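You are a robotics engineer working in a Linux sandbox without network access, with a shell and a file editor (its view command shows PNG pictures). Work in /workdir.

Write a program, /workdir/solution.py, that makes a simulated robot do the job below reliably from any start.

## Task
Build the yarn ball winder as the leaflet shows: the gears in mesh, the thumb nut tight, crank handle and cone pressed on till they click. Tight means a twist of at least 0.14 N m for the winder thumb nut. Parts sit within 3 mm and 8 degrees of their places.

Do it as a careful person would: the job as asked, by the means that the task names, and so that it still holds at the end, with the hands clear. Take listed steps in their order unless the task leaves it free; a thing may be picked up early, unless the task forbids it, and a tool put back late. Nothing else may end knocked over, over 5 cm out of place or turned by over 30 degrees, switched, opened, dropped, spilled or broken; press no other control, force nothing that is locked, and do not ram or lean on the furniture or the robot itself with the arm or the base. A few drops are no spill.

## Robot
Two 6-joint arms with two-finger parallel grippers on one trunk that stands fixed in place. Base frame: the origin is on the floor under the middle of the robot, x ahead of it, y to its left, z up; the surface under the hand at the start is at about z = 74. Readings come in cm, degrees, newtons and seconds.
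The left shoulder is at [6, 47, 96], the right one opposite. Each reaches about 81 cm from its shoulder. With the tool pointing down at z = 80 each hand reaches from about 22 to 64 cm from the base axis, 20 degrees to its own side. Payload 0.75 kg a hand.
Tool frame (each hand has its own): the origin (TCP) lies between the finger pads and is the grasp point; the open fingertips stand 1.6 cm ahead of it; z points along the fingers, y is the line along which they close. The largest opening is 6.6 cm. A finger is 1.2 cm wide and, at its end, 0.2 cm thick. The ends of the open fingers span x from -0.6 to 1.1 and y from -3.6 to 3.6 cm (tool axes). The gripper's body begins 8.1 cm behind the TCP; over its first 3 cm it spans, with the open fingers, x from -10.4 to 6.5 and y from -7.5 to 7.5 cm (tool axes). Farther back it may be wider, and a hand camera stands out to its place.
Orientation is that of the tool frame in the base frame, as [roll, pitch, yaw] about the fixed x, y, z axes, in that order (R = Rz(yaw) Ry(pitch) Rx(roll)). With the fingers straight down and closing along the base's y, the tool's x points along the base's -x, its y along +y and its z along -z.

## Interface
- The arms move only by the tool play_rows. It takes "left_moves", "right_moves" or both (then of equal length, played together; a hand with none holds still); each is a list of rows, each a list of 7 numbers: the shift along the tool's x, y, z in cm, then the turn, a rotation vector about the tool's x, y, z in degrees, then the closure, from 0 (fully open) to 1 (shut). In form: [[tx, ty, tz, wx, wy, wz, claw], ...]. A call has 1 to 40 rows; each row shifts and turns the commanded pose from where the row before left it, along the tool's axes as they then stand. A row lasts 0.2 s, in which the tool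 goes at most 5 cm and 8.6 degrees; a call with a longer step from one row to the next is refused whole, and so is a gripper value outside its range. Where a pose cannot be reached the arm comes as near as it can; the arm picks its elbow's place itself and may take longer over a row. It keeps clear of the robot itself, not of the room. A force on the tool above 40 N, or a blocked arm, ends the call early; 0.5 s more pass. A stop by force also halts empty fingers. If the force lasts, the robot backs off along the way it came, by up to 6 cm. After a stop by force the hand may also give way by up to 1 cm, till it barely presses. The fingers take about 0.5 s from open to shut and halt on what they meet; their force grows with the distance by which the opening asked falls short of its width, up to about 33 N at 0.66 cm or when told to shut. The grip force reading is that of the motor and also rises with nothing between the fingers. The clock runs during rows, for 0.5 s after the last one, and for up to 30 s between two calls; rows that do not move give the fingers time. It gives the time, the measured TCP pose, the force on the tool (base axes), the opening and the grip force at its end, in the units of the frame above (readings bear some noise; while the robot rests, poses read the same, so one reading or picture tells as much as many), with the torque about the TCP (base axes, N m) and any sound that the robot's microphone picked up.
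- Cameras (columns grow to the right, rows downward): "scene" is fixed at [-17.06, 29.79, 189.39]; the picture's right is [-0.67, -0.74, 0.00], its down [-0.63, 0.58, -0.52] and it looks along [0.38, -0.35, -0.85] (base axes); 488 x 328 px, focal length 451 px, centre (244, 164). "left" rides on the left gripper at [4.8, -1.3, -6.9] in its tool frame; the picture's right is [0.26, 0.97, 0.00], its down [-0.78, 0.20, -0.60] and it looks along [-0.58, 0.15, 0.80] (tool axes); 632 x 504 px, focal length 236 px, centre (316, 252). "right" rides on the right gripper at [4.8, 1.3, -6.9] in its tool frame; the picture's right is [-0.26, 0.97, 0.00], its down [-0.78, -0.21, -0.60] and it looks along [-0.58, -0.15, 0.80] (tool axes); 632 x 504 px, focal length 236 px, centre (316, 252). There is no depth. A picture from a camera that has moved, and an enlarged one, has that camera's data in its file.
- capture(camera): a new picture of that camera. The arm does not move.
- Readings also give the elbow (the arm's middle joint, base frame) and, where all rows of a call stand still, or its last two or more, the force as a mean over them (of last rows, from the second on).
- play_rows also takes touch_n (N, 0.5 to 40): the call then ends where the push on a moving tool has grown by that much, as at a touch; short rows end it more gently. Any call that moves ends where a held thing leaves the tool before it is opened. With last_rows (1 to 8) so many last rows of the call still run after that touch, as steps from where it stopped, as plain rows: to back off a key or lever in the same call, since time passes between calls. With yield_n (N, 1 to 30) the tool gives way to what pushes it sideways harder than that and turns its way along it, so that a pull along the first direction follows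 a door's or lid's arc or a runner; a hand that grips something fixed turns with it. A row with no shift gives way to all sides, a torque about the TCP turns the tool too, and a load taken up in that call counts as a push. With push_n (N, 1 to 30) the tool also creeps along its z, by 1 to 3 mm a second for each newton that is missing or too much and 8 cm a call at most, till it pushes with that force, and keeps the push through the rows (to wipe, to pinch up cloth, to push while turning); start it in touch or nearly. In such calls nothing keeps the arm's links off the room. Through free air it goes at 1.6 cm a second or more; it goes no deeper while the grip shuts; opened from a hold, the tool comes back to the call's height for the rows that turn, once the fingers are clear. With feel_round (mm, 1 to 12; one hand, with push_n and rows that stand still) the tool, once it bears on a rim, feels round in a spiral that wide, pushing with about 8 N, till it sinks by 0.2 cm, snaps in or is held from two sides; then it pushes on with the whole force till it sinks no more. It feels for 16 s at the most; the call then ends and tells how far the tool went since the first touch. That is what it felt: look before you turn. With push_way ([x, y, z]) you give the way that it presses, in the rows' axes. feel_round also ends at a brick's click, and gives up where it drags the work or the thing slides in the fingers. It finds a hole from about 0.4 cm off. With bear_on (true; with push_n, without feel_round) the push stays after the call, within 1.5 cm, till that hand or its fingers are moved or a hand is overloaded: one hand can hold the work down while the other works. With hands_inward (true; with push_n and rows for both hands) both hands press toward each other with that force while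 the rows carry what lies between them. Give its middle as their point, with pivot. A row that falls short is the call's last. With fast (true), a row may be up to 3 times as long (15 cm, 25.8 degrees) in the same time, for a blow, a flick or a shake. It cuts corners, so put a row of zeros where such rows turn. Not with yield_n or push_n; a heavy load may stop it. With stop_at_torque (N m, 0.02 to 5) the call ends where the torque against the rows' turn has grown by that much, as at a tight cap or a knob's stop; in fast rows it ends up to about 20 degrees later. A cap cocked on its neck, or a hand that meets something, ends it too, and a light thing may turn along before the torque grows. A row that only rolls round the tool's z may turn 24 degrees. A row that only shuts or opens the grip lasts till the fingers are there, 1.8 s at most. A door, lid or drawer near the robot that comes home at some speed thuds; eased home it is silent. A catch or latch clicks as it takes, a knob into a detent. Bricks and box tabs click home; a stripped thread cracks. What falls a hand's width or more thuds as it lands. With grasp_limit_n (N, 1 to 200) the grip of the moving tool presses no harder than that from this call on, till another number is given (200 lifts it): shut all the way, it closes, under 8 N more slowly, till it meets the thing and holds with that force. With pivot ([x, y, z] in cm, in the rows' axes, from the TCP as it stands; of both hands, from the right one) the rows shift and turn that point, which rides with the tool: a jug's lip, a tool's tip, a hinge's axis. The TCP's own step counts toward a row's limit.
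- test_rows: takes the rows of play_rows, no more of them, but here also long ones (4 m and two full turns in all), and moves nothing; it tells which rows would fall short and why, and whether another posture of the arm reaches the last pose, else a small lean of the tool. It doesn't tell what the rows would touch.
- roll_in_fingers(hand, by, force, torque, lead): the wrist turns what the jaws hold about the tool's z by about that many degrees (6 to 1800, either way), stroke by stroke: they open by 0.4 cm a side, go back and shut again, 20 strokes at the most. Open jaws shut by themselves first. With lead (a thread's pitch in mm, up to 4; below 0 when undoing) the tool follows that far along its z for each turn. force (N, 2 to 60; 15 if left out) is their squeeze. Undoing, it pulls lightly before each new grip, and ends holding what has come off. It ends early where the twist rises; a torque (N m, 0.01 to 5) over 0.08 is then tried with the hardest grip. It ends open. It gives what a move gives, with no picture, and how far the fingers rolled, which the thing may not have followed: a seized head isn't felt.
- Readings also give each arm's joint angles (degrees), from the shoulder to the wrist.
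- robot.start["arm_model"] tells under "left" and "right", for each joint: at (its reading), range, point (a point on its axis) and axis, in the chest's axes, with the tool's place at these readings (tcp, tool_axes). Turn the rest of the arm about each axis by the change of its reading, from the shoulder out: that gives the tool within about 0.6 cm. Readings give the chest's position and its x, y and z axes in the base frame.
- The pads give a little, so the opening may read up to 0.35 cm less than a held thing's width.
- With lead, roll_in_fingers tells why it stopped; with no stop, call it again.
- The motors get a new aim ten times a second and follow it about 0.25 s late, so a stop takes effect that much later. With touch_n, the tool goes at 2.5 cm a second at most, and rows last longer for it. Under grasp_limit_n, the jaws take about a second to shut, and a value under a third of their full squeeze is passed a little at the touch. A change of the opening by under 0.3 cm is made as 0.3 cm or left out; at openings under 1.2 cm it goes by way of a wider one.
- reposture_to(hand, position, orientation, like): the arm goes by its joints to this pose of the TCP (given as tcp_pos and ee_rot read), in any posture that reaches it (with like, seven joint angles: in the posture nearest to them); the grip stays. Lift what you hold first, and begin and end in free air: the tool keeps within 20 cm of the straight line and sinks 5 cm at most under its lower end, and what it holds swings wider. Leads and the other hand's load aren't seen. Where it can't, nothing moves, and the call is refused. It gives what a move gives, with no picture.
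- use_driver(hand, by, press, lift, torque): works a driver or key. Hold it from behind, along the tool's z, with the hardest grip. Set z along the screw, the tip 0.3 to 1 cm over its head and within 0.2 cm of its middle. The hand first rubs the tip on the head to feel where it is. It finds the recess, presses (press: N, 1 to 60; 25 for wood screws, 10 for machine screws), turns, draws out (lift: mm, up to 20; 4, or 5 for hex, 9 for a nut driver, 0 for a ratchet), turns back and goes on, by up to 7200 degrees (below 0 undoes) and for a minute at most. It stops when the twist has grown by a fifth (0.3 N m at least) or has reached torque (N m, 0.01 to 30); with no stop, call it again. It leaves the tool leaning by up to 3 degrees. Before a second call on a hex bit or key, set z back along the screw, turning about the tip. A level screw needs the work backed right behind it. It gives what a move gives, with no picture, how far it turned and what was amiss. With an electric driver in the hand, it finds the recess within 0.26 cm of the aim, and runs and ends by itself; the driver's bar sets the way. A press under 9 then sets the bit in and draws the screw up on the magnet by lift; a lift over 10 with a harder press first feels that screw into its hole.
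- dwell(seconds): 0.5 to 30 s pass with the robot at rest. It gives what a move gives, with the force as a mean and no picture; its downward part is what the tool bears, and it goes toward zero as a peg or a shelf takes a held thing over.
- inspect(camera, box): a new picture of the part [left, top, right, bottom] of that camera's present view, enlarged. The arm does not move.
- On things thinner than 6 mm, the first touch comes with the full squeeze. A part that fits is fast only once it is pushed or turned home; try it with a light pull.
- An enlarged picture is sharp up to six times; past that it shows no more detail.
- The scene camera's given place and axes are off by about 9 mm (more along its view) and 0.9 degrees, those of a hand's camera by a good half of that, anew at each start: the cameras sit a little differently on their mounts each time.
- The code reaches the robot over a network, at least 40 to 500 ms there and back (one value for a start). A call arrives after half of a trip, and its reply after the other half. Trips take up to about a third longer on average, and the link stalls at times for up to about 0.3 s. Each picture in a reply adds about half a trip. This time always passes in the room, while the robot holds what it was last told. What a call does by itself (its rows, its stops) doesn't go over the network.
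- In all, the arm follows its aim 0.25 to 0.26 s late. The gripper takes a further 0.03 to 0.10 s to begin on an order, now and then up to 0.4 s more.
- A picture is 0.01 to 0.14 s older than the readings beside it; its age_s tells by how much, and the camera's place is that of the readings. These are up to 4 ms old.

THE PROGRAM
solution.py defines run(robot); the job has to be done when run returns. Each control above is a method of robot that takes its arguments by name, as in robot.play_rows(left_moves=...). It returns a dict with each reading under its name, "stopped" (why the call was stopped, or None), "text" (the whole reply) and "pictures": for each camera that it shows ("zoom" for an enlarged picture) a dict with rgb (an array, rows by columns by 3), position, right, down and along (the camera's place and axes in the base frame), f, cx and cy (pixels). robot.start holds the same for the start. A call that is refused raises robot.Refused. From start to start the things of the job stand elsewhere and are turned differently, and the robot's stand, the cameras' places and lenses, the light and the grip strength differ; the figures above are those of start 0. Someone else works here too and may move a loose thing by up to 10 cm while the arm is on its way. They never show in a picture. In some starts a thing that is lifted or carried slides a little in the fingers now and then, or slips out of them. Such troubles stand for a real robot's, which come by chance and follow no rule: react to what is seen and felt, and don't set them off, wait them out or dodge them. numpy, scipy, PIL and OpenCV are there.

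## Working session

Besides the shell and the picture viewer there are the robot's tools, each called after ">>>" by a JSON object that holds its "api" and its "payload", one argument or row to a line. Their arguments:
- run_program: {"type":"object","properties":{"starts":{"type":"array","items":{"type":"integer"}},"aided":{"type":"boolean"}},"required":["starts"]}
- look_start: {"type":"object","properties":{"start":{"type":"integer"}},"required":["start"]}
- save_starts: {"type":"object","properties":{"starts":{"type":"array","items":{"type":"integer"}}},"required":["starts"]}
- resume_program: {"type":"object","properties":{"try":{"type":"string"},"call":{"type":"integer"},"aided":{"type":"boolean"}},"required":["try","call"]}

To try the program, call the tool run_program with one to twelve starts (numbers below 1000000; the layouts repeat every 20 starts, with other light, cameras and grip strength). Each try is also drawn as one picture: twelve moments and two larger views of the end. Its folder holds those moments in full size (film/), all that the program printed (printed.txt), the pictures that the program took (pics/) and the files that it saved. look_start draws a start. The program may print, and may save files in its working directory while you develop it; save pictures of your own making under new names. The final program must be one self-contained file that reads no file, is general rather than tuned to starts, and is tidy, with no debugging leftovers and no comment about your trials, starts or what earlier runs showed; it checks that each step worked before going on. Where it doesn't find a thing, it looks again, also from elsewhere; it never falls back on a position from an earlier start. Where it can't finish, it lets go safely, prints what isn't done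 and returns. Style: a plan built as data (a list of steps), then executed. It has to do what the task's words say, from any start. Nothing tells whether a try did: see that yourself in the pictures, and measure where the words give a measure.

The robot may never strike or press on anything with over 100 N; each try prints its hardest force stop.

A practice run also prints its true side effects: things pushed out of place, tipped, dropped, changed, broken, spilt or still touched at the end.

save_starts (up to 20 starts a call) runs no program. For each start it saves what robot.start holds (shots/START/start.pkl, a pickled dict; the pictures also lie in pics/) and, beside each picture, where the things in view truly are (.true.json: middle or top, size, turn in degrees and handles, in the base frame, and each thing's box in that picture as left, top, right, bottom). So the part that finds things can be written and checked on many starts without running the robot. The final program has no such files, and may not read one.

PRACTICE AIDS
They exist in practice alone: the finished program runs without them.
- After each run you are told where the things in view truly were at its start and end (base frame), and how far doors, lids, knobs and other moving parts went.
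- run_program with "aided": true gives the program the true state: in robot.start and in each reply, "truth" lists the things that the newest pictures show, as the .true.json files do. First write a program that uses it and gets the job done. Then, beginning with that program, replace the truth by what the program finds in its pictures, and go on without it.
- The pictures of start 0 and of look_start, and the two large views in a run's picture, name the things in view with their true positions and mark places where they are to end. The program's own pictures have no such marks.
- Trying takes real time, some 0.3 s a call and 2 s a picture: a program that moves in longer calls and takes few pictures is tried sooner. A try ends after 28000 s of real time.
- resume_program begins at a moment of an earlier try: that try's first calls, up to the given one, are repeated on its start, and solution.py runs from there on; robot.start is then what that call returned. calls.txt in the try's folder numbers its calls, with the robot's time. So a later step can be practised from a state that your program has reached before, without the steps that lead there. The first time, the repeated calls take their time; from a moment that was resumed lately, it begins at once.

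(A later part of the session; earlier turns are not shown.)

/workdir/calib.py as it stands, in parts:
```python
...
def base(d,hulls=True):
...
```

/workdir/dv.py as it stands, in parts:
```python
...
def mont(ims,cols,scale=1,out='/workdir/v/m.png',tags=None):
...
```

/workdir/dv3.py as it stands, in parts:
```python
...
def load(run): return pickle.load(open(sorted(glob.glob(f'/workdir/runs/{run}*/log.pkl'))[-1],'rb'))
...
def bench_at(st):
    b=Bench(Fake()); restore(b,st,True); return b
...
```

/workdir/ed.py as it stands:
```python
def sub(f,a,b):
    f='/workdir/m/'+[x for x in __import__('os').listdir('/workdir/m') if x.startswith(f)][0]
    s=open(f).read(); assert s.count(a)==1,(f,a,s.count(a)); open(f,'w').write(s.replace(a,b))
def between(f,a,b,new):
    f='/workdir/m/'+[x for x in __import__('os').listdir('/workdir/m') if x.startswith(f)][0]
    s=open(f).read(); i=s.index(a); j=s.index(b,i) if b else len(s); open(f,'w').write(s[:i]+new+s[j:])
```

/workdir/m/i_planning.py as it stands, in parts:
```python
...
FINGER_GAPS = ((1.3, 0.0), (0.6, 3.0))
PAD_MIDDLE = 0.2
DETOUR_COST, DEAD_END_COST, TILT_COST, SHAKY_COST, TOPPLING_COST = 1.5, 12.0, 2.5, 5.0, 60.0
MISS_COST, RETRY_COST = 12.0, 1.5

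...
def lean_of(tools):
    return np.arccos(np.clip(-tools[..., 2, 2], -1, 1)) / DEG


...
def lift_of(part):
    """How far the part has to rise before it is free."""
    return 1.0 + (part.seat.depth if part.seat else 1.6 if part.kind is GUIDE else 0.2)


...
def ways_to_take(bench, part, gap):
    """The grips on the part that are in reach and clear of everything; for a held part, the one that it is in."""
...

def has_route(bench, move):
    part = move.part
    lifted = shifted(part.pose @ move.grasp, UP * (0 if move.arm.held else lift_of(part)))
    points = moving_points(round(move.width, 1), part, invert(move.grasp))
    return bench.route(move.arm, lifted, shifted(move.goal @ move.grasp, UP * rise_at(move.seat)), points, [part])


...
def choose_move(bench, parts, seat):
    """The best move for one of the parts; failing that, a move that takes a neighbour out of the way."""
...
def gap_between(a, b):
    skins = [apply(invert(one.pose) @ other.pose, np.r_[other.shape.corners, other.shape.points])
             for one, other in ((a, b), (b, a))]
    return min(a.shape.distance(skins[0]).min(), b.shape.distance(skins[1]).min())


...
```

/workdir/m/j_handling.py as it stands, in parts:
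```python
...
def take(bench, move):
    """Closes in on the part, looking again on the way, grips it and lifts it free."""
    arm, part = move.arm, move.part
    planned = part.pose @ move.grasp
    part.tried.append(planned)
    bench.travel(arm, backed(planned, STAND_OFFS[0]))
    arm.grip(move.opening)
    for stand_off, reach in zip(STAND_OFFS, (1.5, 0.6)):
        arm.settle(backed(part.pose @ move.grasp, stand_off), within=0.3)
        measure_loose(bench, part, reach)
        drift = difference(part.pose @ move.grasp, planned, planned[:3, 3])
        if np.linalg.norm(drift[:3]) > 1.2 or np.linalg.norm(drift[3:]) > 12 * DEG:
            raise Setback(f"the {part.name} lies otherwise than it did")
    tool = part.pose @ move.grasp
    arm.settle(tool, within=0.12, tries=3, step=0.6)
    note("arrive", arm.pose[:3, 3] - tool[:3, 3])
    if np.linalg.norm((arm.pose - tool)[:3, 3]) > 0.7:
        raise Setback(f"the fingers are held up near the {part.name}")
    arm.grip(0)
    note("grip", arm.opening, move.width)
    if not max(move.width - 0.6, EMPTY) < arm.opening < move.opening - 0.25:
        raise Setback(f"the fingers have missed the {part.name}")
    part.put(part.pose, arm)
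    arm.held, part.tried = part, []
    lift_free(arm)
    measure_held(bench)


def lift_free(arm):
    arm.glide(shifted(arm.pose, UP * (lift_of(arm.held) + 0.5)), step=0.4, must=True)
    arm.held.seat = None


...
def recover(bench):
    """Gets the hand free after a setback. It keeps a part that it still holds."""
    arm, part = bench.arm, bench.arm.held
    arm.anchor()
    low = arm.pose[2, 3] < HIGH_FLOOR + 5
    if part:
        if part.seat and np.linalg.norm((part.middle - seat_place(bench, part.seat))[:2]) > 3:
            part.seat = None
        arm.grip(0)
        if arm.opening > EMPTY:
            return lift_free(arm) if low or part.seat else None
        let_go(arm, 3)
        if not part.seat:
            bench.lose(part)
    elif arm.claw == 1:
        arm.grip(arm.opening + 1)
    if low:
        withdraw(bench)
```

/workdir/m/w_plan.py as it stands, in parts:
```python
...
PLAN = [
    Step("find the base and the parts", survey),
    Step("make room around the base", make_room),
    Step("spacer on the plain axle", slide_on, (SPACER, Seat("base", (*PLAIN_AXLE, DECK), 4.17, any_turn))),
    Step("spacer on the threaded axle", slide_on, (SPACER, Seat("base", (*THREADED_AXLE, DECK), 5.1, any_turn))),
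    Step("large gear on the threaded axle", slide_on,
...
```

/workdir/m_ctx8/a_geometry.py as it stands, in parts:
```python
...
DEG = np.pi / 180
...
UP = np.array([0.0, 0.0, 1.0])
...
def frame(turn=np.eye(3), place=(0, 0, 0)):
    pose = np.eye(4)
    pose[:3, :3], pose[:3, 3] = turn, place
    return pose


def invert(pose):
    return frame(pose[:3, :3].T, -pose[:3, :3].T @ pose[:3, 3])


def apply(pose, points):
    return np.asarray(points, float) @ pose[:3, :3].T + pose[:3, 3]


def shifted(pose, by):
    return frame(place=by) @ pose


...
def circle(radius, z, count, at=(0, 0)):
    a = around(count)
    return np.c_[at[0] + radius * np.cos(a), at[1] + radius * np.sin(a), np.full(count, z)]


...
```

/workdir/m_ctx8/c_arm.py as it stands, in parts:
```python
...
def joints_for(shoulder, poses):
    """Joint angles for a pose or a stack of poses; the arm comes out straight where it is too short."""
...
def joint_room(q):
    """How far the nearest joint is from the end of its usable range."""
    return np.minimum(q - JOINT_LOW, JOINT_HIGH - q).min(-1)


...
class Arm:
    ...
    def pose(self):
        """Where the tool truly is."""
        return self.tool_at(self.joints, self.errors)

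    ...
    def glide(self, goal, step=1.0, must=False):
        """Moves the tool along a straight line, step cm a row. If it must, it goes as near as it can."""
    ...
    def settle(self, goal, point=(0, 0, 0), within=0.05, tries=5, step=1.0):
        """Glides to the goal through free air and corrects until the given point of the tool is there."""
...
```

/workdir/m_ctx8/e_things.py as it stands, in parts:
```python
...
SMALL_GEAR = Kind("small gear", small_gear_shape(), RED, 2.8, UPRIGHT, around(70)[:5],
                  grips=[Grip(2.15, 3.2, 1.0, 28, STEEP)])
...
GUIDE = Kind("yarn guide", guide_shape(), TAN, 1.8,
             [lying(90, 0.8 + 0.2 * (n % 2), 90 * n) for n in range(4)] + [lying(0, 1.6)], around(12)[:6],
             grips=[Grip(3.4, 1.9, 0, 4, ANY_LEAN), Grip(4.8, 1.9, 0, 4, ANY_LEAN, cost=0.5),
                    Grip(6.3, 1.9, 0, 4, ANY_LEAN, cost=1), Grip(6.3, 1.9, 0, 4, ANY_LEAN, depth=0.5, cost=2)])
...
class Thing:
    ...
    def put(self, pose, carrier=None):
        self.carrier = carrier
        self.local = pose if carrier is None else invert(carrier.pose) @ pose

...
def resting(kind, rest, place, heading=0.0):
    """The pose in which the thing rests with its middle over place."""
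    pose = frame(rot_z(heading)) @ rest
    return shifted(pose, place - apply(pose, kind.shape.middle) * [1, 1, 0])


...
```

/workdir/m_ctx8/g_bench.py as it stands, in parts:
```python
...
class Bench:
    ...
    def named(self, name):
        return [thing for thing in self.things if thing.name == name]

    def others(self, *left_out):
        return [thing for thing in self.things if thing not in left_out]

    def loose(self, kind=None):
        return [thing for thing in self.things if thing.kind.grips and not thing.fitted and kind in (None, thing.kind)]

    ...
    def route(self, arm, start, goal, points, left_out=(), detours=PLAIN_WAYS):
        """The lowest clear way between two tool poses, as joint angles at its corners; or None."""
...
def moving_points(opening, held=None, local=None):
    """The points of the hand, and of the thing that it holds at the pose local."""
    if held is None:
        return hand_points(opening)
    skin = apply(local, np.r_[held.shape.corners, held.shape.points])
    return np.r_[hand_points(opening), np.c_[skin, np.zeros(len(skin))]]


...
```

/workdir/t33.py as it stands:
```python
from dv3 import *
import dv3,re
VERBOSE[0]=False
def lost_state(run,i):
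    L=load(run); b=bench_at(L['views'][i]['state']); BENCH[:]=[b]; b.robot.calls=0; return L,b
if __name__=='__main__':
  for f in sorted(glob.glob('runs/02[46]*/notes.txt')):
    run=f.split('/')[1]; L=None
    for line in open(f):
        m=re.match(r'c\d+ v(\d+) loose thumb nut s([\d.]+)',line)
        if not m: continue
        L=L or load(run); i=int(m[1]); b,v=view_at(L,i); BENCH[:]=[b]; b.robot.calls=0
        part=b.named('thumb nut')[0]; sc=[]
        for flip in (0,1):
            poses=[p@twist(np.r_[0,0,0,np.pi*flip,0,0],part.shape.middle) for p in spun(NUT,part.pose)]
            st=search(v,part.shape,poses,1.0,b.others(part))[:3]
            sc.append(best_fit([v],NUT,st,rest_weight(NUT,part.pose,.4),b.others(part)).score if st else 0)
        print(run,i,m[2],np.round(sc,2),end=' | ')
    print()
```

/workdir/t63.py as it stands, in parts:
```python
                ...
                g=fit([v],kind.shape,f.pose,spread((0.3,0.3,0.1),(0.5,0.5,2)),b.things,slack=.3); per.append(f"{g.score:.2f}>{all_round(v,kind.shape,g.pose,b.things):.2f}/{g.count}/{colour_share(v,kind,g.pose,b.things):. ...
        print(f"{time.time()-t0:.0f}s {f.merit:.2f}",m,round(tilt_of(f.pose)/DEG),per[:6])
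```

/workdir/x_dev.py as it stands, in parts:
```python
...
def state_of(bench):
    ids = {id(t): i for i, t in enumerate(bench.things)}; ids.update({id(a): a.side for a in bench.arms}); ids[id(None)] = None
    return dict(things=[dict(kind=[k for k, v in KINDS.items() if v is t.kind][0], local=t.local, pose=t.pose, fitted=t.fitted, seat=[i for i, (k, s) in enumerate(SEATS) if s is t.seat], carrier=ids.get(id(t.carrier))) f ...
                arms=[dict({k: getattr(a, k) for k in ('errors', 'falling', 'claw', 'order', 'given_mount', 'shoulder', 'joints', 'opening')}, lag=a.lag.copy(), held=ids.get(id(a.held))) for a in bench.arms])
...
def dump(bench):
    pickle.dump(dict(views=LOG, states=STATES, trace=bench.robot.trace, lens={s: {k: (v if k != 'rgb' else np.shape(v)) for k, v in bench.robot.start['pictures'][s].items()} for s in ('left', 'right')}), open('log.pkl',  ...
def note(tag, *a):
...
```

>>> {"api": "run_program", "payload": {
  "starts": [82,83,84,85,86,87,88]
}}

```text
start 82: the program ran to its end; ended at 889 s after 428 calls; force stops 0; side effects: none; picture: runs/035_start82/film.png
truly, at the start (base frame, cm): brass spacer middle [46.3, -21.6, 74.5], turned 99.0 degrees; brass spacer middle [27.9, -49.5, 74.5], turned -143.0 degrees; large gear middle [56.0, -39.2, 75.7], turned 60.0 degrees; small gear middle [29.9, 15.0, 76.0], turned 74.0 degrees; yarn guide middle [44.8, 7.9, 80.0], turned -89.0 degrees; winder thumb nut middle [28.1, -30.6, 74.6], turned -113.0 degrees; crank handle middle [19.4, -2.6, 74.9], turned -119.0 degrees; winding cone middle [39.6, -46.0, 76.6], turned 99.0 degrees; parts holder middle [44.9, 4.9, 75.6], turned -89.0 degrees; safety pin box middle [42.5, 24.0, 74.8], turned -97.0 degrees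; leaflet middle [64.8, -4.6, 87.3], turned -76.0 degrees; teal mailer right inner wall middle [32.8, 32.7, 74.1], turned to 0.0 degrees (shut 90.0, open 0.0)
truly, at the end (base frame, cm): brass spacer middle [38.2, -14.5, 76.5], turned 111.0 degrees; large gear middle [38.2, -23.7, 78.7], turned 20.0 degrees; small gear middle [38.2, -14.5, 79.0], turned -47.0 degrees; yarn guide middle [38.2, -6.3, 80.2], turned -90.0 degrees; winder thumb nut middle [38.2, -23.7, 80.6], turned -120.0 degrees; crank handle middle [42.3, -22.2, 80.7], turned -14.0 degrees; winding cone middle [38.2, -14.5, 83.8], turned 133.0 degrees; teal mailer right inner wall middle [32.8, 32.7, 74.1], turned to 0.0 degrees (shut 90.0, open 0.0); teal mailer right wall top middle [32.8, 36.4, 74.1], turned to 0.0 degrees (shut 90.0, open 0.0); teal mailer right front ear middle [23.1, 41.1, 74.1], turned to -0.0 degrees (shut 90.0, open 0.0); teal mailer right outer wall middle [32.8, 40.2, 74.1], turned to 0.0 degrees (shut 90.0, open 0.0); safety pin box middle [42.5, 24.0, 74.8], turned -97.0 degrees; teal mailer right back ear middle [42.5, 41.1, 74.1], turned to 0.0 degrees (shut 90.0, open 0.0); teal mailer front wall middle [23.0, 54.0, 74.1], turned to 0.0 degrees (shut 90.0, open 0.0); teal mailer middle [32.8, 54.0, 74.1], turned -90.0 degrees; teal mailer back wall middle [42.7, 54.0, 74.1], turned to -0.0 degrees (shut 90.0, open 0.0)
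truly, parts that move: teal mailer right inner wall turns from 90 (shut) to 0 (open) degrees: 0 at the start, 0 to 0 on the way, 0 at the end; teal mailer right wall top turns from 90 (shut) to 0 (open) degrees: 0 at the start, 0 to 0 on the way, 0 at the end; teal mailer right outer wall turns from 90 (shut) to 0 (open) degrees: 0 at the start, 0 to 0 on the way, 0 at the end; teal mailer right front ear turns from 90 (shut) to 0 (open) degrees: -0 at the start, -0 to -0 on the way, -0 at the end; teal mailer right back ear turns from 90 (shut) to 0 (open) degrees: 0 at the start, 0 to 0 on the way, 0 at the end; teal mailer front wall turns from 90 (shut) to 0 (open) degrees: 0 at the start, 0 to 0 on the way, 0 at the end; teal mailer right lid wing turns from 90 (shut) to 0 (open) degrees: 0 at the start, 0 to 0 on the way, 0 at the end; teal mailer back wall turns from 90 (shut) to 0 (open) degrees: -0 at the start, -0 to -0 on the way, -0 at the end
The winder is built.

start 83: the program ran to its end; ended at 1122 s after 537 calls; force stops 0; side effects: none; picture: runs/035_start83/film.png
truly, at the start (base frame, cm): brass spacer middle [60.2, -27.2, 74.5], turned -73.0 degrees; brass spacer middle [59.8, -17.7, 74.5], turned 68.0 degrees; large gear middle [47.0, -38.7, 75.7], turned 89.0 degrees; small gear middle [58.7, -9.3, 76.0], turned -46.0 degrees; yarn guide middle [42.7, 13.6, 80.0], turned -88.0 degrees; winder thumb nut middle [29.9, -33.0, 74.6], turned -117.0 degrees; crank handle middle [54.2, 1.9, 74.9], turned 175.0 degrees; winding cone middle [35.6, -12.6, 76.6], turned -30.0 degrees; parts holder middle [42.8, 10.6, 75.6], turned -88.0 degrees; safety pin box middle [52.5, 29.0, 74.8], turned -97.0 degrees; teal mailer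 right inner wall middle [42.8, 37.7, 74.1], turned to 0.0 degrees (shut 90.0, open 0.0)
truly, at the end (base frame, cm): large gear middle [48.2, -18.7, 78.7], turned 152.0 degrees; small gear middle [48.2, -9.5, 79.0], turned 13.0 degrees; yarn guide middle [48.2, -1.3, 80.2], turned -90.0 degrees; winder thumb nut middle [48.2, -18.7, 80.5], turned -135.0 degrees; crank handle middle [44.3, -16.6, 80.7], turned 10.0 degrees; winding cone middle [48.2, -9.5, 83.8], turned -77.0 degrees; teal mailer right front ear middle [33.1, 46.1, 74.1], turned to -0.0 degrees (shut 90.0, open 0.0); teal mailer right inner wall middle [42.8, 37.7, 74.1], turned to 0.0 degrees (shut 90.0, open 0.0); teal mailer right wall top middle [42.8, 41.4, 74.1], turned to 0.0 degrees (shut 90.0, open 0.0); teal mailer right outer wall middle [42.8, 45.2, 74.1], turned to 0.0 degrees (shut 90.0, open 0.0); safety pin box middle [52.5, 29.0, 74.8], turned -97.0 degrees; teal mailer front wall middle [33.0, 59.0, 74.1], turned to 0.0 degrees (shut 90.0, open 0.0); parts holder middle [42.4, 10.8, 75.6], turned -86.0 degrees; teal mailer right back ear middle [52.5, 46.1, 74.1], turned to 0.0 degrees (shut 90.0, open 0.0); teal mailer middle [42.8, 59.0, 74.1], turned -90.0 degrees
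truly, parts that move: teal mailer right inner wall turns from 90 (shut) to 0 (open) degrees: 0 at the start, 0 to 0 on the way, 0 at the end; teal mailer right front ear turns from 90 (shut) to 0 (open) degrees: -0 at the start, -0 to -0 on the way, -0 at the end; teal mailer right wall top turns from 90 (shut) to 0 (open) degrees: 0 at the start, 0 to 0 on the way, 0 at the end; teal mailer right outer wall turns from 90 (shut) to 0 (open) degrees: 0 at the start, 0 to 0 on the way, 0 at the end; teal mailer front wall turns from 90 (shut) to 0 (open) degrees: 0 at the start, 0 to 0 on the way, 0 at the end; teal mailer right back ear turns from 90 (shut) to 0 (open) degrees: 0 at the start, 0 to 0 on the way, 0 at the end; teal mailer right lid wing turns from 90 (shut) to 0 (open) degrees: 0 at the start, 0 to 0 on the way, 0 at the end
The winder is built.

start 84: the program ran to its end; ended at 1305 s after 479 calls; force stops 0; side effects: none; picture: runs/035_start84/film.png
truly, at the start (base frame, cm): brass spacer middle [59.8, -3.2, 74.5], turned -4.0 degrees; brass spacer middle [34.2, -18.0, 74.5], turned 124.0 degrees; large gear middle [45.4, -41.0, 75.7], turned -172.0 degrees; small gear middle [31.2, -28.8, 76.0], turned -103.0 degrees; yarn guide middle [44.3, 11.1, 80.0], turned -112.0 degrees; winder thumb nut middle [58.7, -11.7, 74.6], turned -90.0 degrees; crank handle middle [30.9, -9.6, 74.9], turned -135.0 degrees; winding cone middle [58.1, -21.2, 76.6], turned 43.0 degrees; parts holder middle [43.2, 8.4, 75.6], turned -112.0 degrees; safety pin box middle [52.5, 24.0, 74.8], turned -97.0 degrees; teal mailer right inner wall middle [42.8, 32.7, 74.1], turned to 0.0 degrees (shut 90.0, open 0.0); teal mailer right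 wall top middle [42.8, 36.4, 74.1], turned to 0.0 degrees (shut 90.0, open 0.0)
truly, at the end (base frame, cm): brass spacer middle [48.2, -23.7, 76.5], turned -78.0 degrees; brass spacer middle [48.2, -14.5, 76.5], turned 109.0 degrees; large gear middle [48.2, -23.7, 78.7], turned -150.0 degrees; small gear middle [39.4, -27.7, 76.0], turned -105.0 degrees; yarn guide middle [44.3, 11.1, 80.0], turned -112.0 degrees; winder thumb nut middle [58.7, -11.7, 74.6], turned -90.0 degrees; crank handle middle [30.9, -9.6, 74.9], turned -135.0 degrees; winding cone middle [58.5, -51.5, 78.6], turned 179.0 degrees; teal mailer right front ear middle [33.1, 41.1, 74.1], turned to -0.0 degrees (shut 90.0, open 0.0); teal mailer right inner wall middle [42.8, 32.7, 74.1], turned to 0.0 degrees (shut 90.0, open 0.0); teal mailer right wall top middle [42.8, 36.4, 74.1], turned to 0.0 degrees (shut 90.0, open 0.0); teal mailer right outer wall middle [42.8, 40.2, 74.1], turned to 0.0 degrees (shut 90.0, open 0.0); teal mailer front wall middle [33.0, 54.0, 74.1], turned to 0.0 degrees (shut 90.0, open 0.0); teal mailer middle [42.8, 54.0, 74.1], turned -90.0 degrees; safety pin box middle [52.5, 24.0, 74.8], turned -97.0 degrees; teal mailer right back ear middle [52.5, 41.1, 74.1], turned to 0.0 degrees (shut 90.0, open 0.0)
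truly, parts that move: teal mailer right inner wall turns from 90 (shut) to 0 (open) degrees: 0 at the start, 0 to 0 on the way, 0 at the end; teal mailer right wall top turns from 90 (shut) to 0 (open) degrees: 0 at the start, 0 to 0 on the way, 0 at the end; teal mailer right front ear turns from 90 (shut) to 0 (open) degrees: -0 at the start, -0 to -0 on the way, -0 at the end; teal mailer right outer wall turns from 90 (shut) to 0 (open) degrees: 0 at the start, 0 to 0 on the way, 0 at the end; teal mailer front wall turns from 90 (shut) to 0 (open) degrees: 0 at the start, 0 to 0 on the way, 0 at the end; teal mailer right back ear turns from 90 (shut) to 0 (open) degrees: 0 at the start, 0 to 0 on the way, 0 at the end; teal mailer right lid wing turns from 90 (shut) to 0 (open) degrees: 0 at the start, 0 to 0 on the way, 0 at the end
small gear on the plain axle, in mesh: the small gear is not where it was
small gear on the plain axle, in mesh: there is no way to move the small gear
small gear on the plain axle, in mesh: there is no way to move the small gear
small gear on the plain axle, in mesh: there is no way to move the small gear
small gear on the plain axle, in mesh: there is no way to move the small gear
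small gear on the plain axle, in mesh: there is no way to move the small gear
small gear on the plain axle, in mesh: there is no way to move the small gear
small gear on the plain axle, in mesh: there is no way to move the small gear
small gear on the plain axle, in mesh: there is no way to move the small gear
small gear on the plain axle, in mesh: there is no way to move the small gear
Not done: small gear on the plain axle, in mesh; thumb nut screwed on tight; crank handle pressed on to the large gear's pin; cone pressed on to the small gear; yarn guide in its slot

start 85: the program ran to its end; ended at 1123 s after 535 calls; force stops 0; side effects: none; picture: runs/035_start85/film.png
truly, at the start (base frame, cm): brass spacer middle [60.8, 8.7, 74.5], turned -8.0 degrees; brass spacer middle [44.7, -12.3, 74.5], turned 142.0 degrees; large gear middle [55.4, -37.4, 75.7], turned -36.0 degrees; small gear middle [68.0, -9.3, 76.0], turned 18.0 degrees; yarn guide middle [48.8, 13.2, 80.0], turned -80.0 degrees; winder thumb nut middle [40.3, 0.3, 74.6], turned 43.0 degrees; crank handle middle [44.3, -16.5, 74.9], turned 150.0 degrees; winding cone middle [37.9, -29.6, 76.6], turned -128.0 degrees; parts holder middle [49.3, 10.3, 75.6], turned -80.0 degrees; safety pin box middle [57.5, 29.0, 74.8], turned -97.0 degrees; teal mailer right inner wall middle [47.8, 37.7, 74.1], turned to 0.0 degrees (shut 90.0, open 0.0); teal mailer right wall top middle [47.8, 41.4, 74.1], turned to 0.0 degrees (shut 90.0, open 0.0)
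truly, at the end (base frame, cm): brass spacer middle [53.2, -18.7, 76.5], turned -34.0 degrees; brass spacer middle [53.2, -9.5, 76.5], turned 112.0 degrees; large gear middle [53.2, -18.7, 78.7], turned -3.0 degrees; small gear middle [53.2, -9.5, 79.0], turned -70.0 degrees; yarn guide middle [53.2, -1.3, 80.2], turned -90.0 degrees; winder thumb nut middle [53.2, -18.7, 80.6], turned 8.0 degrees; crank handle middle [57.6, -18.9, 80.7], turned 105.0 degrees; winding cone middle [53.2, -9.5, 83.8], turned 43.0 degrees; teal mailer right front ear middle [38.1, 46.1, 74.1], turned to -0.0 degrees (shut 90.0, open 0.0); teal mailer right inner wall middle [47.8, 37.7, 74.1], turned to 0.0 degrees (shut 90.0, open 0.0); teal mailer right wall top middle [47.8, 41.4, 74.1], turned to 0.0 degrees (shut 90.0, open 0.0); teal mailer right outer wall middle [47.8, 45.2, 74.1], turned to 0.0 degrees (shut 90.0, open 0.0); teal mailer front wall middle [38.0, 59.0, 74.1], turned to 0.0 degrees (shut 90.0, open 0.0); safety pin box middle [57.5, 29.0, 74.8], turned -97.0 degrees; parts holder middle [49.0, 10.4, 75.6], turned -79.0 degrees
truly, parts that move: teal mailer right inner wall turns from 90 (shut) to 0 (open) degrees: 0 at the start, 0 to 0 on the way, 0 at the end; teal mailer right wall top turns from 90 (shut) to 0 (open) degrees: 0 at the start, 0 to 0 on the way, 0 at the end; teal mailer right front ear turns from 90 (shut) to 0 (open) degrees: -0 at the start, -0 to -0 on the way, -0 at the end; teal mailer right outer wall turns from 90 (shut) to 0 (open) degrees: 0 at the start, 0 to 0 on the way, 0 at the end; teal mailer front wall turns from 90 (shut) to 0 (open) degrees: 0 at the start, 0 to 0 on the way, 0 at the end; teal mailer right back ear turns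 from 90 (shut) to 0 (open) degrees: 0 at the start, 0 to 0 on the way, 0 at the end; teal mailer right lid wing turns from 90 (shut) to 0 (open) degrees: 0 at the start, 0 to 0 on the way, 0 at the end
The winder is built.

start 86: the program ran to its end; ended at 1184 s after 518 calls; force stops 0; side effects: none; picture: runs/035_start86/film.png
truly, at the start (base frame, cm): brass spacer middle [31.0, -32.4, 74.5], turned -143.0 degrees; brass spacer middle [39.3, 19.5, 74.5], turned 138.0 degrees; large gear middle [52.8, -33.2, 75.7], turned -21.0 degrees; small gear middle [35.5, 6.0, 76.0], turned 47.0 degrees; yarn guide middle [50.5, 12.3, 80.0], turned -87.0 degrees; winder thumb nut middle [51.7, -3.5, 74.6], turned 12.0 degrees; crank handle middle [34.7, -11.6, 74.9], turned -153.0 degrees; winding cone middle [32.7, -42.6, 76.6], turned -56.0 degrees; parts holder middle [50.6, 9.3, 75.6], turned -87.0 degrees; safety pin box middle [47.5, 29.0, 74.8], turned -97.0 degrees; teal mailer right inner wall middle [37.8, 37.7, 74.1], turned to 0.0 degrees (shut 90.0, open 0.0); leaflet middle [73.2, -13.0, 87.3], turned -90.0 degrees; teal mailer right wall top middle [37.8, 41.4, 74.1], turned to 0.0 degrees (shut 90.0, open 0.0)
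truly, at the end (base frame, cm): brass spacer middle [43.2, -18.7, 76.5], turned 8.0 degrees; large gear middle [43.2, -18.7, 78.7], turned -2.0 degrees; small gear middle [43.2, -9.5, 79.0], turned 32.0 degrees; yarn guide middle [43.2, -1.3, 80.2], turned -91.0 degrees; winder thumb nut middle [43.2, -18.7, 80.6], turned 21.0 degrees; crank handle middle [47.6, -18.9, 80.7], turned -145.0 degrees; winding cone middle [43.2, -9.5, 83.8], turned 152.0 degrees; teal mailer right inner wall middle [37.8, 37.7, 74.1], turned to 0.0 degrees (shut 90.0, open 0.0); teal mailer right front ear middle [28.1, 46.1, 74.1], turned to -0.0 degrees (shut 90.0, open 0.0); teal mailer right wall top middle [37.8, 41.4, 74.1], turned to 0.0 degrees (shut 90.0, open 0.0); teal mailer right outer wall middle [37.8, 45.2, 74.1], turned to 0.0 degrees (shut 90.0, open 0.0); safety pin box middle [47.5, 29.0, 74.8], turned -97.0 degrees; teal mailer right back ear middle [47.5, 46.1, 74.1], turned to 0.0 degrees (shut 90.0, open 0.0); teal mailer middle [37.8, 59.0, 74.1], turned -90.0 degrees
truly, parts that move: teal mailer right inner wall turns from 90 (shut) to 0 (open) degrees: 0 at the start, 0 to 0 on the way, 0 at the end; teal mailer right wall top turns from 90 (shut) to 0 (open) degrees: 0 at the start, 0 to 0 on the way, 0 at the end; teal mailer right front ear turns from 90 (shut) to 0 (open) degrees: -0 at the start, -0 to -0 on the way, -0 at the end; teal mailer right outer wall turns from 90 (shut) to 0 (open) degrees: 0 at the start, 0 to 0 on the way, 0 at the end; teal mailer right back ear turns from 90 (shut) to 0 (open) degrees: 0 at the start, 0 to 0 on the way, 0 at the end; teal mailer right lid wing turns from 90 (shut) to 0 (open) degrees: 0 at the start,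 0 to 0 on the way, 0 at the end; teal mailer front wall turns from 90 (shut) to 0 (open) degrees: 0 at the start, 0 to 0 on the way, 0 at the end
thumb nut screwed on tight: the right arm stopped in row 8 (right hand): the held thing left the tool; the commanded pose is now the measured one
The winder is built.

start 87: the program ran to its end; ended at 1171 s after 607 calls; force stops 0; side effects: none; picture: runs/035_start87/film.png
truly, at the start (base frame, cm): brass spacer middle [31.4, -1.6, 74.5], turned 156.0 degrees; brass spacer middle [42.2, 3.4, 74.5], turned -109.0 degrees; large gear middle [62.7, -33.2, 75.7], turned -92.0 degrees; small gear middle [41.7, 11.6, 76.0], turned 119.0 degrees; yarn guide middle [58.7, 15.3, 80.0], turned -79.0 degrees; winder thumb nut middle [47.9, -37.2, 74.6], turned 25.0 degrees; crank handle middle [58.5, -0.9, 74.9], turned -168.0 degrees; winding cone middle [45.2, -30.0, 76.6], turned -130.0 degrees; parts holder middle [59.3, 12.3, 75.6], turned -79.0 degrees; safety pin box middle [52.5, 29.0, 74.8], turned -97.0 degrees; teal mailer right inner wall middle [42.8, 37.7, 74.1], turned to 0.0 degrees (shut 90.0, open 0.0); teal mailer right wall top middle [42.8, 41.4, 74.1], turned to 0.0 degrees (shut 90.0, open 0.0)
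truly, at the end (base frame, cm): brass spacer middle [48.2, -9.5, 76.5], turned 141.0 degrees; brass spacer middle [48.2, -18.7, 76.5], turned -102.0 degrees; large gear middle [48.2, -18.7, 78.7], turned -66.0 degrees; small gear middle [48.2, -9.5, 79.0], turned 73.0 degrees; yarn guide middle [48.2, -1.3, 80.2], turned -90.0 degrees; winder thumb nut middle [48.2, -18.7, 80.5], turned 42.0 degrees; crank handle middle [50.0, -22.7, 80.7], turned -179.0 degrees; winding cone middle [48.2, -9.5, 83.8], turned 140.0 degrees; teal mailer right front ear middle [33.1, 46.1, 74.1], turned to -0.0 degrees (shut 90.0, open 0.0); teal mailer right inner wall middle [42.8, 37.7, 74.1], turned to 0.0 degrees (shut 90.0, open 0.0); teal mailer right wall top middle [42.8, 41.4, 74.1], turned to 0.0 degrees (shut 90.0, open 0.0); teal mailer right outer wall middle [42.8, 45.2, 74.1], turned to 0.0 degrees (shut 90.0, open 0.0); safety pin box middle [52.5, 29.0, 74.8], turned -97.0 degrees; teal mailer front wall middle [33.0, 59.0, 74.1], turned to 0.0 degrees (shut 90.0, open 0.0); teal mailer right back ear middle [52.5, 46.1, 74.1], turned to 0.0 degrees (shut 90.0, open 0.0); teal mailer middle [42.8, 59.0, 74.1], turned -90.0 degrees
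truly, parts that move: teal mailer right inner wall turns from 90 (shut) to 0 (open) degrees: 0 at the start, 0 to 0 on the way, 0 at the end; teal mailer right wall top turns from 90 (shut) to 0 (open) degrees: 0 at the start, 0 to 0 on the way, 0 at the end; teal mailer right front ear turns from 90 (shut) to 0 (open) degrees: -0 at the start, -0 to -0 on the way, -0 at the end; teal mailer right outer wall turns from 90 (shut) to 0 (open) degrees: 0 at the start, 0 to 0 on the way, 0 at the end; teal mailer front wall turns from 90 (shut) to 0 (open) degrees: 0 at the start, 0 to 0 on the way, 0 at the end; teal mailer right back ear turns from 90 (shut) to 0 (open) degrees: 0 at the start, 0 to 0 on the way, 0 at the end; teal mailer right lid wing turns from 90 (shut) to 0 (open) degrees: 0 at the start, 0 to 0 on the way, 0 at the end
crank handle pressed on to the large gear's pin: the crank handle is not where it was
cone pressed on to the small gear: the cone is not where it was
The winder is built.

start 88: the program ran to its end; ended at 896 s after 443 calls; force stops 0; side effects: none; picture: runs/035_start88/film.png
truly, at the start (base frame, cm): brass spacer middle [27.6, 6.3, 74.5], turned -172.0 degrees; large gear middle [54.9, -32.5, 75.7], turned -5.0 degrees; small gear middle [39.3, 2.5, 76.0], turned 67.0 degrees; yarn guide middle [54.0, 1.8, 80.0], turned -77.0 degrees; winder thumb nut middle [34.2, -23.7, 74.6], turned 176.0 degrees; crank handle middle [54.2, 18.0, 74.9], turned -5.0 degrees; winding cone middle [30.5, -48.0, 76.6], turned -105.0 degrees; parts holder middle [54.7, -1.2, 75.6], turned -77.0 degrees; safety pin box middle [47.5, 24.0, 74.8], turned -97.0 degrees; teal mailer right inner wall middle [37.8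, 32.7, 74.1], turned to 0.0 degrees (shut 90.0, open 0.0); teal mailer right wall top middle [37.8, 36.4, 74.1], turned to 0.0 degrees (shut 90.0, open 0.0); leaflet middle [74.6, -12.4, 87.3], turned -91.0 degrees
truly, at the end (base frame, cm): brass spacer middle [43.2, -23.7, 76.5], turned 96.0 degrees; large gear middle [43.2, -23.7, 78.7], turned 21.0 degrees; small gear middle [43.2, -14.5, 79.0], turned 54.0 degrees; yarn guide middle [43.2, -6.3, 80.2], turned -91.0 degrees; winder thumb nut middle [43.2, -23.7, 80.6], turned 166.0 degrees; crank handle middle [47.3, -22.1, 80.7], turned 15.0 degrees; winding cone middle [43.2, -14.5, 83.8], turned -158.0 degrees; teal mailer right front ear middle [28.1, 41.1, 74.1], turned to -0.0 degrees (shut 90.0, open 0.0); teal mailer right inner wall middle [37.8, 32.7, 74.1], turned to 0.0 degrees (shut 90.0, open 0.0); teal mailer right wall top middle [37.8, 36.4, 74.1], turned to 0.0 degrees (shut 90.0, open 0.0); teal mailer right outer wall middle [37.8, 40.2, 74.1], turned to 0.0 degrees (shut 90.0, open 0.0); teal mailer front wall middle [28.0, 54.0, 74.1], turned to 0.0 degrees (shut 90.0, open 0.0); safety pin box middle [47.5, 24.0, 74.8], turned -97.0 degrees; teal mailer right back ear middle [47.5, 41.1, 74.1], turned to 0.0 degrees (shut 90.0, open 0.0); teal mailer middle [37.8, 54.0, 74.1], turned -90.0 degrees; teal mailer back wall middle [47.7, 54.0, 74.1], turned to -0.0 degrees (shut 90.0, open 0.0)
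truly, parts that move: teal mailer right inner wall turns from 90 (shut) to 0 (open) degrees: 0 at the start, 0 to 0 on the way, 0 at the end; teal mailer right wall top turns from 90 (shut) to 0 (open) degrees: 0 at the start, 0 to 0 on the way, 0 at the end; teal mailer right front ear turns from 90 (shut) to 0 (open) degrees: -0 at the start, -0 to -0 on the way, -0 at the end; teal mailer right outer wall turns from 90 (shut) to 0 (open) degrees: 0 at the start, 0 to 0 on the way, 0 at the end; teal mailer front wall turns from 90 (shut) to 0 (open) degrees: 0 at the start, 0 to 0 on the way, 0 at the end; teal mailer right back ear turns from 90 (shut) to 0 (open) degrees: 0 at the start, 0 to 0 on the way, 0 at the end; teal mailer back wall turns from 90 (shut) to 0 (open) degrees: -0 at the start, -0 to -0 on the way, -0 at the end; teal mailer right lid wing turns from 90 (shut) to 0 (open) degrees: 0 at the start, 0 to 0 on the way, 0 at the end
The winder is built.
```

View /workdir/runs/035_start84/film.png

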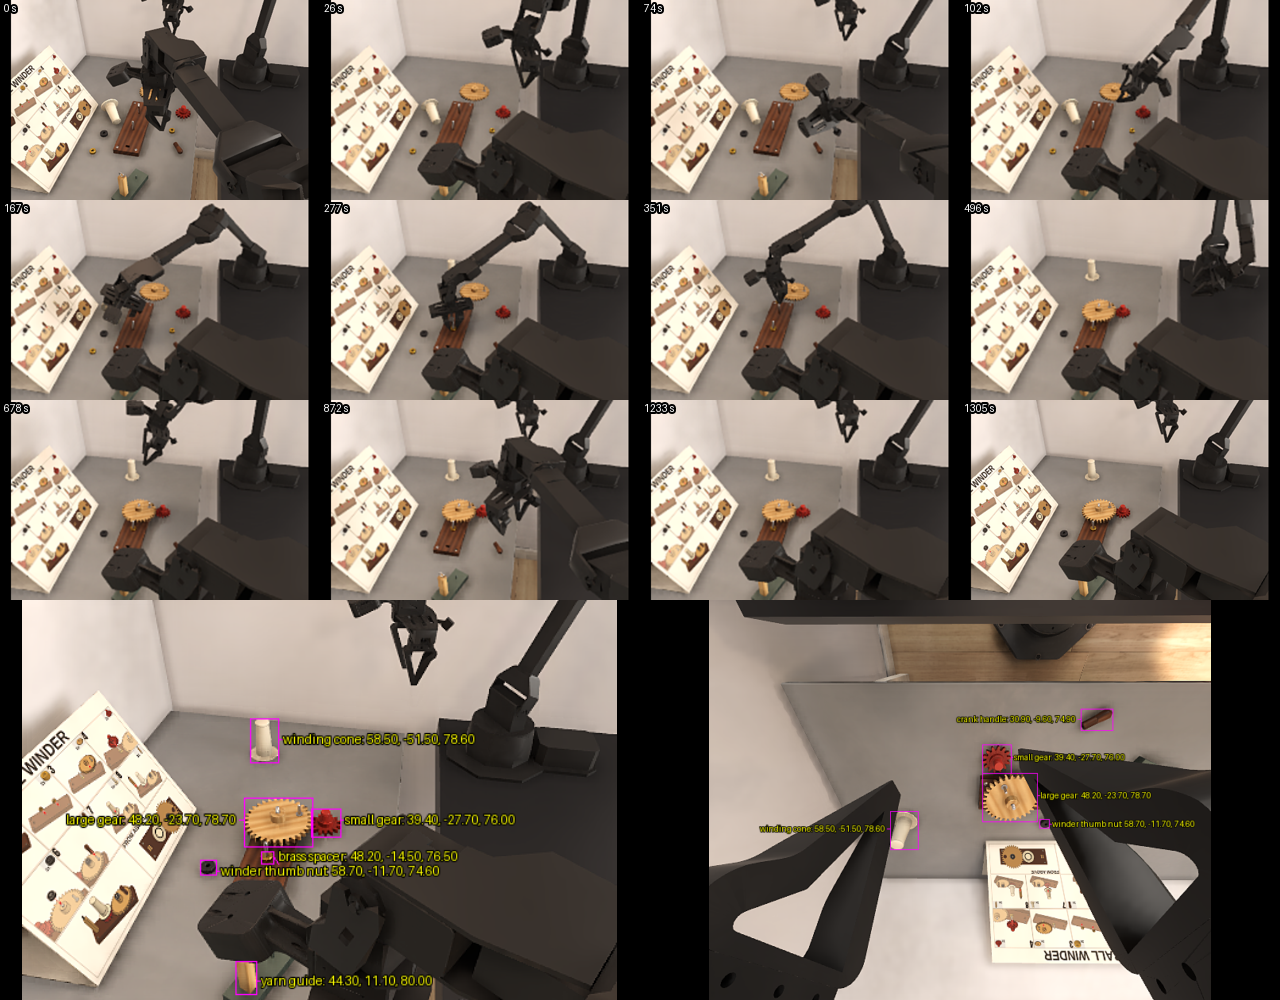

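```bash
cd /workdir; ls runs/035_start84/; ls runs/035_start84/pics | sed -n '70,110p' | tr '\n' ' '; grep -n "" runs/035_start84/calls.txt | sed -n '1,3p;200,215p' | cut -c1-200
```

```text
calls.txt
film
film.png
pics
printed.txt
solution.py
074_zoom.png 080_zoom.json 080_zoom.png 082_zoom.json 082_zoom.png 087_zoom.json 087_zoom.png 091_zoom.json 091_zoom.png 099_zoom.json 099_zoom.png 104_zoom.json 104_zoom.png 106_zoom.json 106_zoom.png 110_zoom.json 110_zoom.png 113_zoom.json 113_zoom.png 114_zoom.json 114_zoom.png 117_zoom.json 117_zoom.png 118_zoom.json 118_zoom.png 120_zoom.json 120_zoom.png 121_zoom.json 121_zoom.png 126_zoom.json 126_zoom.png 127_zoom.json 127_zoom.png 132_zoom.json 132_zoom.png 134_zoom.json 134_zoom.png 139_zoom.json 139_zoom.png 142_zoom.json 142_zoom.png 1:1 0.9 s reposture_to
2:2 1.8 s reposture_to
3:3 6.8 s play_rows
200:200 495.7 s reposture_to
201:201 499.7 s play_rows
202:202 506.3 s play_rows
203:203 507.5 s play_rows
204:204 507.8 s inspect
205:205 512.9 s play_rows
206:206 514.1 s play_rows
207:207 514.3 s inspect
208:208 545.4 s reposture_to
209:209 549.4 s play_rows
210:210 555.0 s play_rows
211:211 556.2 s play_rows
212:212 556.4 s inspect
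213:213 561.5 s play_rows
214:214 562.7 s play_rows
215:215 563.0 s inspect
```

```bash
cd /workdir; cat > t81.py <<'E'
# parts put down close to the winder or other things: is there a move?
from t33 import *
def cases(n):
    rng=np.random.default_rng(1); out=[]
    runs=[f.split('/')[1] for f in sorted(glob.glob('runs/034*/log.pkl')+glob.glob('runs/030*/log.pkl'))]
    states={r:load(r)['states'] for r in runs}
    for step in (3,4,5,6,7,8):
        k=0
        while k<n*(1 if step>4 else .4):
            r=rng.choice(runs); st=copy.deepcopy(states[r][f's{step}'][1]); b=bench_at(st); kind,seat=PLAN[step].arguments
            if not b.loose(kind): continue
            p=b.loose(kind)[0]
            place=b.base.middle*[1,1,0]+[rng.uniform(-14,14),rng.uniform(-22,22),74]
            p.put(resting(kind,kind.rests[0],place,rng.uniform(0,6.28)))
            g=min(gap_between(p,o) for o in b.others(p)); gw=min(gap_between(p,o) for o in b.others(p) if o.fitted or o.name in('base','holder'))
            if g<0.03 or gw>1.2 or place[0]<b.edge+2: continue
            k+=1; out.append((r,step,state_of(b),b.things.index(p)))
    return out
if sys.argv[1]=='make':
    pickle.dump(cases(40),open('/tmp/cases.pkl','wb')); sys.exit()
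C=pickle.load(open('/tmp/cases.pkl','rb'))
ids=eval(sys.argv[2]) if len(sys.argv)>2 else range(len(C))
for i in list(ids)[int(sys.argv[1])::2]:
    r,step,st,j=C[i]; b=bench_at(st); BENCH[:]=[b]; b.robot.calls=0; p=b.things[j]; kind,seat=PLAN[step].arguments
    t0=time.time(); loc=apply(invert(b.base.pose),p.middle)[:2]; hd=np.arctan2(*(invert(b.base.pose)@p.pose)[1::-1,2])/DEG
    try:
        m=choose_move(b,[p],seat); res=f"{'ok' if m.part is p else 'other'} {m.cost:.1f} {m.arm.side} lean{lean_of(m.part.pose@m.grasp):.0f} w{m.width}"
    except Setback: res='FAIL'
    print(i,kind.name,res,loc.round(1),round(hd),f"{time.time()-t0:.0f}s",flush=True)
E
python t81.py make; time (python t81.py 0 > /tmp/a.txt & python t81.py 1 > /tmp/b.txt; wait); cat /tmp/a.txt /tmp/b.txt | sort -n > /tmp/base.txt; grep -c . /tmp/base.txt; grep -v " ok [0-9]\.[0-9] " /tmp/base.txt
```

```text
Still running in the background as job /tmp/bash_jobs.1000/348b58f9f5ed (pid 539).
```

```bash
cat /tmp/bash_jobs.1000/348b58f9f5ed/stdout | sed 's/  */ /g;s/\[ /[/g;s/ \]/]/g'; cat /tmp/bash_jobs.1000/348b58f9f5ed/stderr | tail -5
```

```text
192
7 spacer ok 13.7 left lean40 w2.2 [-15. 2.3] -54 5s
51 small gear ok 16.2 right lean8 w3.2 [5. 7.9] 156 4s
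60 small gear other 16.4 right lean11 w1.92 [-19.9 12.8] 72 4s
73 thumb nut ok 10.3 right lean24 w2.8 [2.1 -6.3] -135 7s
74 thumb nut ok 16.7 right lean16 w2.8 [-0.7 6.7] -44 4s
82 thumb nut ok 10.4 right lean8 w2.8 [0.8 7.] -109 5s
86 thumb nut ok 20.8 left lean24 w2.8 [-21.3 11.8] -135 3s
90 thumb nut ok 16.6 right lean0 w2.8 [2.2 6.7] -179 7s
115 crank handle ok 30.2 right lean7 w1.8 [8.4 7.7] 144 7s
117 crank handle ok 10.5 right lean3 w1.58 [-0.3 -6.8] 6 11s
122 crank handle FAIL [-6.3 5.7] -2 5s
124 crank handle FAIL [-13.8 12.2] 116 4s
127 crank handle ok 23.9 right lean3 w4.9 [-6.5 5.8] -175 6s
130 crank handle ok 13.8 left lean18 w1.8 [-15.7 -2.1] -43 6s
135 crank handle FAIL [0.9 6.9] 20 5s
138 crank handle other 14.1 right lean51 w3.42 [6.9 -7.6] -38 334s
142 crank handle ok 13.6 left lean24 w4.9 [-16.3 3.2] 127 4s
144 crank handle ok 17.6 left lean30 w1.8 [-15.4 11.4] -127 5s
165 cone FAIL [4.2 -8.4] 5 6s
167 cone ok 23.2 right lean48 w3.42 [-20. 11.2] -47 5s
173 cone ok 21.9 left lean28 w3.42 [-14.7 7.3] -109 4s
186 cone FAIL [-7.3 12.7] -1 4s

real	17m56.746s
user	33m39.365s
sys	0m2.139s
```

```bash
cd /workdir; cat > e9.py <<'E'
from ed import *
sub('i_', '''def has_route(bench, move):
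    part = move.part
    lifted = shifted(part.pose @ move.grasp, UP * (0 if move.arm.held else lift_of(part)))
    points = moving_points(round(move.width, 1), part, invert(move.grasp))
    return bench.route(''', '''def way_out(bench, arm, part, tool, points):
    """The least level shift after which the gripped part can rise: none, unless it lies under something."""
    for shift in () if part.seat or part.kind is GUIDE else SHIFTS_OUT:
        path = np.r_[np.outer(np.linspace(0, 1, 5), shift) + 0.3 * UP, shift + np.outer(np.arange(1, 6, 0.7), UP)]
        tools = np.array([shifted(tool, step) for step in path])
        if joint_room(joints_for(arm.shoulder, tools[4])) > 0 or not shift.any():
            room = bench.room(tools, points, [part])
            if room.min() > min(room[0], 0.3) - 0.1 and (room[5:].min() > 0.4 or not shift.any()):
                return shift
    return np.zeros(3)


def has_route(bench, move):
    part, lifted = move.part, move.part.pose @ move.grasp
    points = moving_points(round(move.width, 1), part, invert(move.grasp))
    if not move.arm.held:
        lifted = shifted(lifted, way_out(bench, move.arm, part, lifted, points) + UP * lift_of(part))
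    return bench.route(''')
sub('i_', '''PAD_MIDDLE = 0.2
''', '''PAD_MIDDLE = 0.2
SHIFTS_OUT = np.concatenate([np.zeros((1, 3))] + [circle(reach, 0, 12) for reach in (1.5, 3, 5)])
''')
sub('j_', '''def lift_free(arm):
    arm.glide(shifted(arm.pose, UP * (lift_of(arm.held) + 0.5)), step=0.4, must=True)
    arm.held.seat = None
''', '''def lift_free(bench):
    arm, part = bench.arm, bench.arm.held
    shift = way_out(bench, arm, part, arm.pose, moving_points(round(arm.opening, 1), part, part.local))
    if shift.any():
        note("way out", part, shift)
        arm.settle(shifted(arm.pose, shift + 0.4 * UP), within=0.2, tries=2, step=0.4)
    arm.glide(shifted(arm.pose, UP * (lift_of(part) + 0.5)), step=0.4, must=True)
    part.seat = None
''')
sub('j_', '''    lift_free(arm)
    measure_held''', '''    lift_free(bench)
    measure_held''')
sub('j_', "return lift_free(arm) if", "return lift_free(bench) if")
E
python e9.py; cat > t82.py <<'E'
from t33 import *
C=pickle.load(open('/tmp/cases.pkl','rb'))[:192]
st=copy.deepcopy(load('034_start81')['states']['s5'][1]); b=bench_at(st); p=b.named('small gear')[0]
g=b.named('large gear')[0]
for d in ((-8.8,-4),(-8.5,-1),(8.2,2),(-8,1)):
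    p.put(resting(SMALL_GEAR,frame(),g.pose[:3,3]*[1,1,0]+[*d,74],0.1)); C.append(('x',5,state_of(b),b.things.index(p)))
pickle.dump(C,open('/tmp/cases.pkl','wb'))
E
python t82.py; L="[192,193,194,195,122,124,135,165,186,60,51,73,74,82,90,115]"; (python t81.py 0 $L > /tmp/a.txt & python t81.py 1 $L > /tmp/b.txt; wait); cat /tmp/a.txt /tmp/b.txt | sort -n
```

```text
51 small gear ok 16.2 right lean8 w3.2 [5.  7.9] 156 6s
60 small gear other 16.4 right lean11 w1.92 [-19.9  12.8] 72 3s
73 thumb nut ok 10.3 right lean24 w2.8 [ 2.1 -6.3] -135 6s
74 thumb nut ok 16.7 right lean16 w2.8 [-0.7  6.7] -44 4s
82 thumb nut ok 10.4 right lean8 w2.8 [0.8 7. ] -109 5s
90 thumb nut ok 16.6 right lean0 w2.8 [2.2 6.7] -179 5s
115 crank handle ok 30.2 right lean7 w1.8 [8.4 7.7] 144 7s
122 crank handle FAIL [-6.3  5.7] -2 5s
124 crank handle FAIL [-13.8  12.2] 116 4s
135 crank handle FAIL [0.9 6.9] 20 7s
165 cone FAIL [ 4.2 -8.4] 5 7s
186 cone FAIL [-7.3 12.7] -1 5s
192 small gear ok 0.6 right lean8 w3.2 [10.2 -8.8] 135 10s
193 small gear ok 0.6 right lean8 w3.2 [ 7.2 -8.5] 135 3s
194 small gear ok 0.8 right lean8 w3.2 [4.2 8.2] 135 3s
195 small gear ok 0.6 right lean8 w3.2 [ 5.2 -8. ] 135 4s
```

```bash
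cd /workdir; cat > t83.py <<'E'
from t33 import *
C=pickle.load(open('/tmp/cases.pkl','rb')); ims=[]
for i in eval(sys.argv[1]):
    r,step,st,j=C[i]; b=bench_at(st); BENCH[:]=[b]; b.robot.calls=0; p=b.things[j]; kind,seat=PLAN[step].arguments
    img=np.full((360,360,3),255,np.uint8); c=p.middle
    for t in b.things:
        pts=apply(t.pose,t.shape.corners); k=0
        P=((c[:2]-pts[:,:2])[:,::-1]*12+180).astype(np.int32)
        cv2.polylines(img,[cv2.convexHull(P)],True,(255,0,0) if t is p else (0,0,0),1)
        cv2.putText(img,t.name[:7],tuple(int(x) for x in ((c-t.middle)[1::-1]*12+180)),0,.4,(0,0,255),1)
    ways=[ways_to_take(b,p,g) for g,_ in FINGER_GAPS]
    print(i,kind.name,c,[len(w) for w in ways],[round(min([x.cost for x in w],default=0),1) for w in ways],[(o.name,round(gap_between(p,o),2)) for o in b.others(p) if gap_between(p,o)<2])
    ims.append(img)
mont(ims,4,1)
E
python t83.py "[122,124,135,165,186,115,74,51]"
```

```text
122 crank handle [53.881 -5.855 74.905] [0, 0] [0, 0] [('base', np.float64(0.22)), ('small gear', np.float64(1.9)), ('spacer', np.float64(1.66))]
124 crank handle [65.284  1.002 74.905] [0, 0] [0, 0] [('holder', np.float64(0.14))]
135 crank handle [ 55.095 -12.966  74.905] [0, 0] [0, 0] [('base', np.float64(0.82)), ('large gear', np.float64(1.01)), ('spacer', np.float64(1.92))]
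165 cone [ 35.896 -16.131  76.495] [0, 0] [0, 0] [('base', np.float64(0.9)), ('large gear', np.float64(0.12)), ('crank handle', np.float64(1.94))]
186 cone [65.765 -5.496 76.495] [0, 0] [0, 0] [('holder', np.float64(1.18))]
115 crank handle [ 56.137 -21.01   74.905] [1, 1] [np.float64(26.5), np.float64(27.3)] [('base', np.float64(1.16)), ('large gear', np.float64(1.29)), ('cone', np.float64(0.69))]
74 thumb nut [ 59.625 -12.173  74.61 ] [1, 1] [np.float64(15.8), np.float64(15.9)] [('base', np.float64(0.75)), ('large gear', np.float64(1.82))]
51 small gear [ 60.847 -17.769  76.   ] [1, 1] [np.float64(15.6), np.float64(18.3)] [('base', np.float64(0.2)), ('large gear', np.float64(0.28)), ('spacer', np.float64(1.9))]
```

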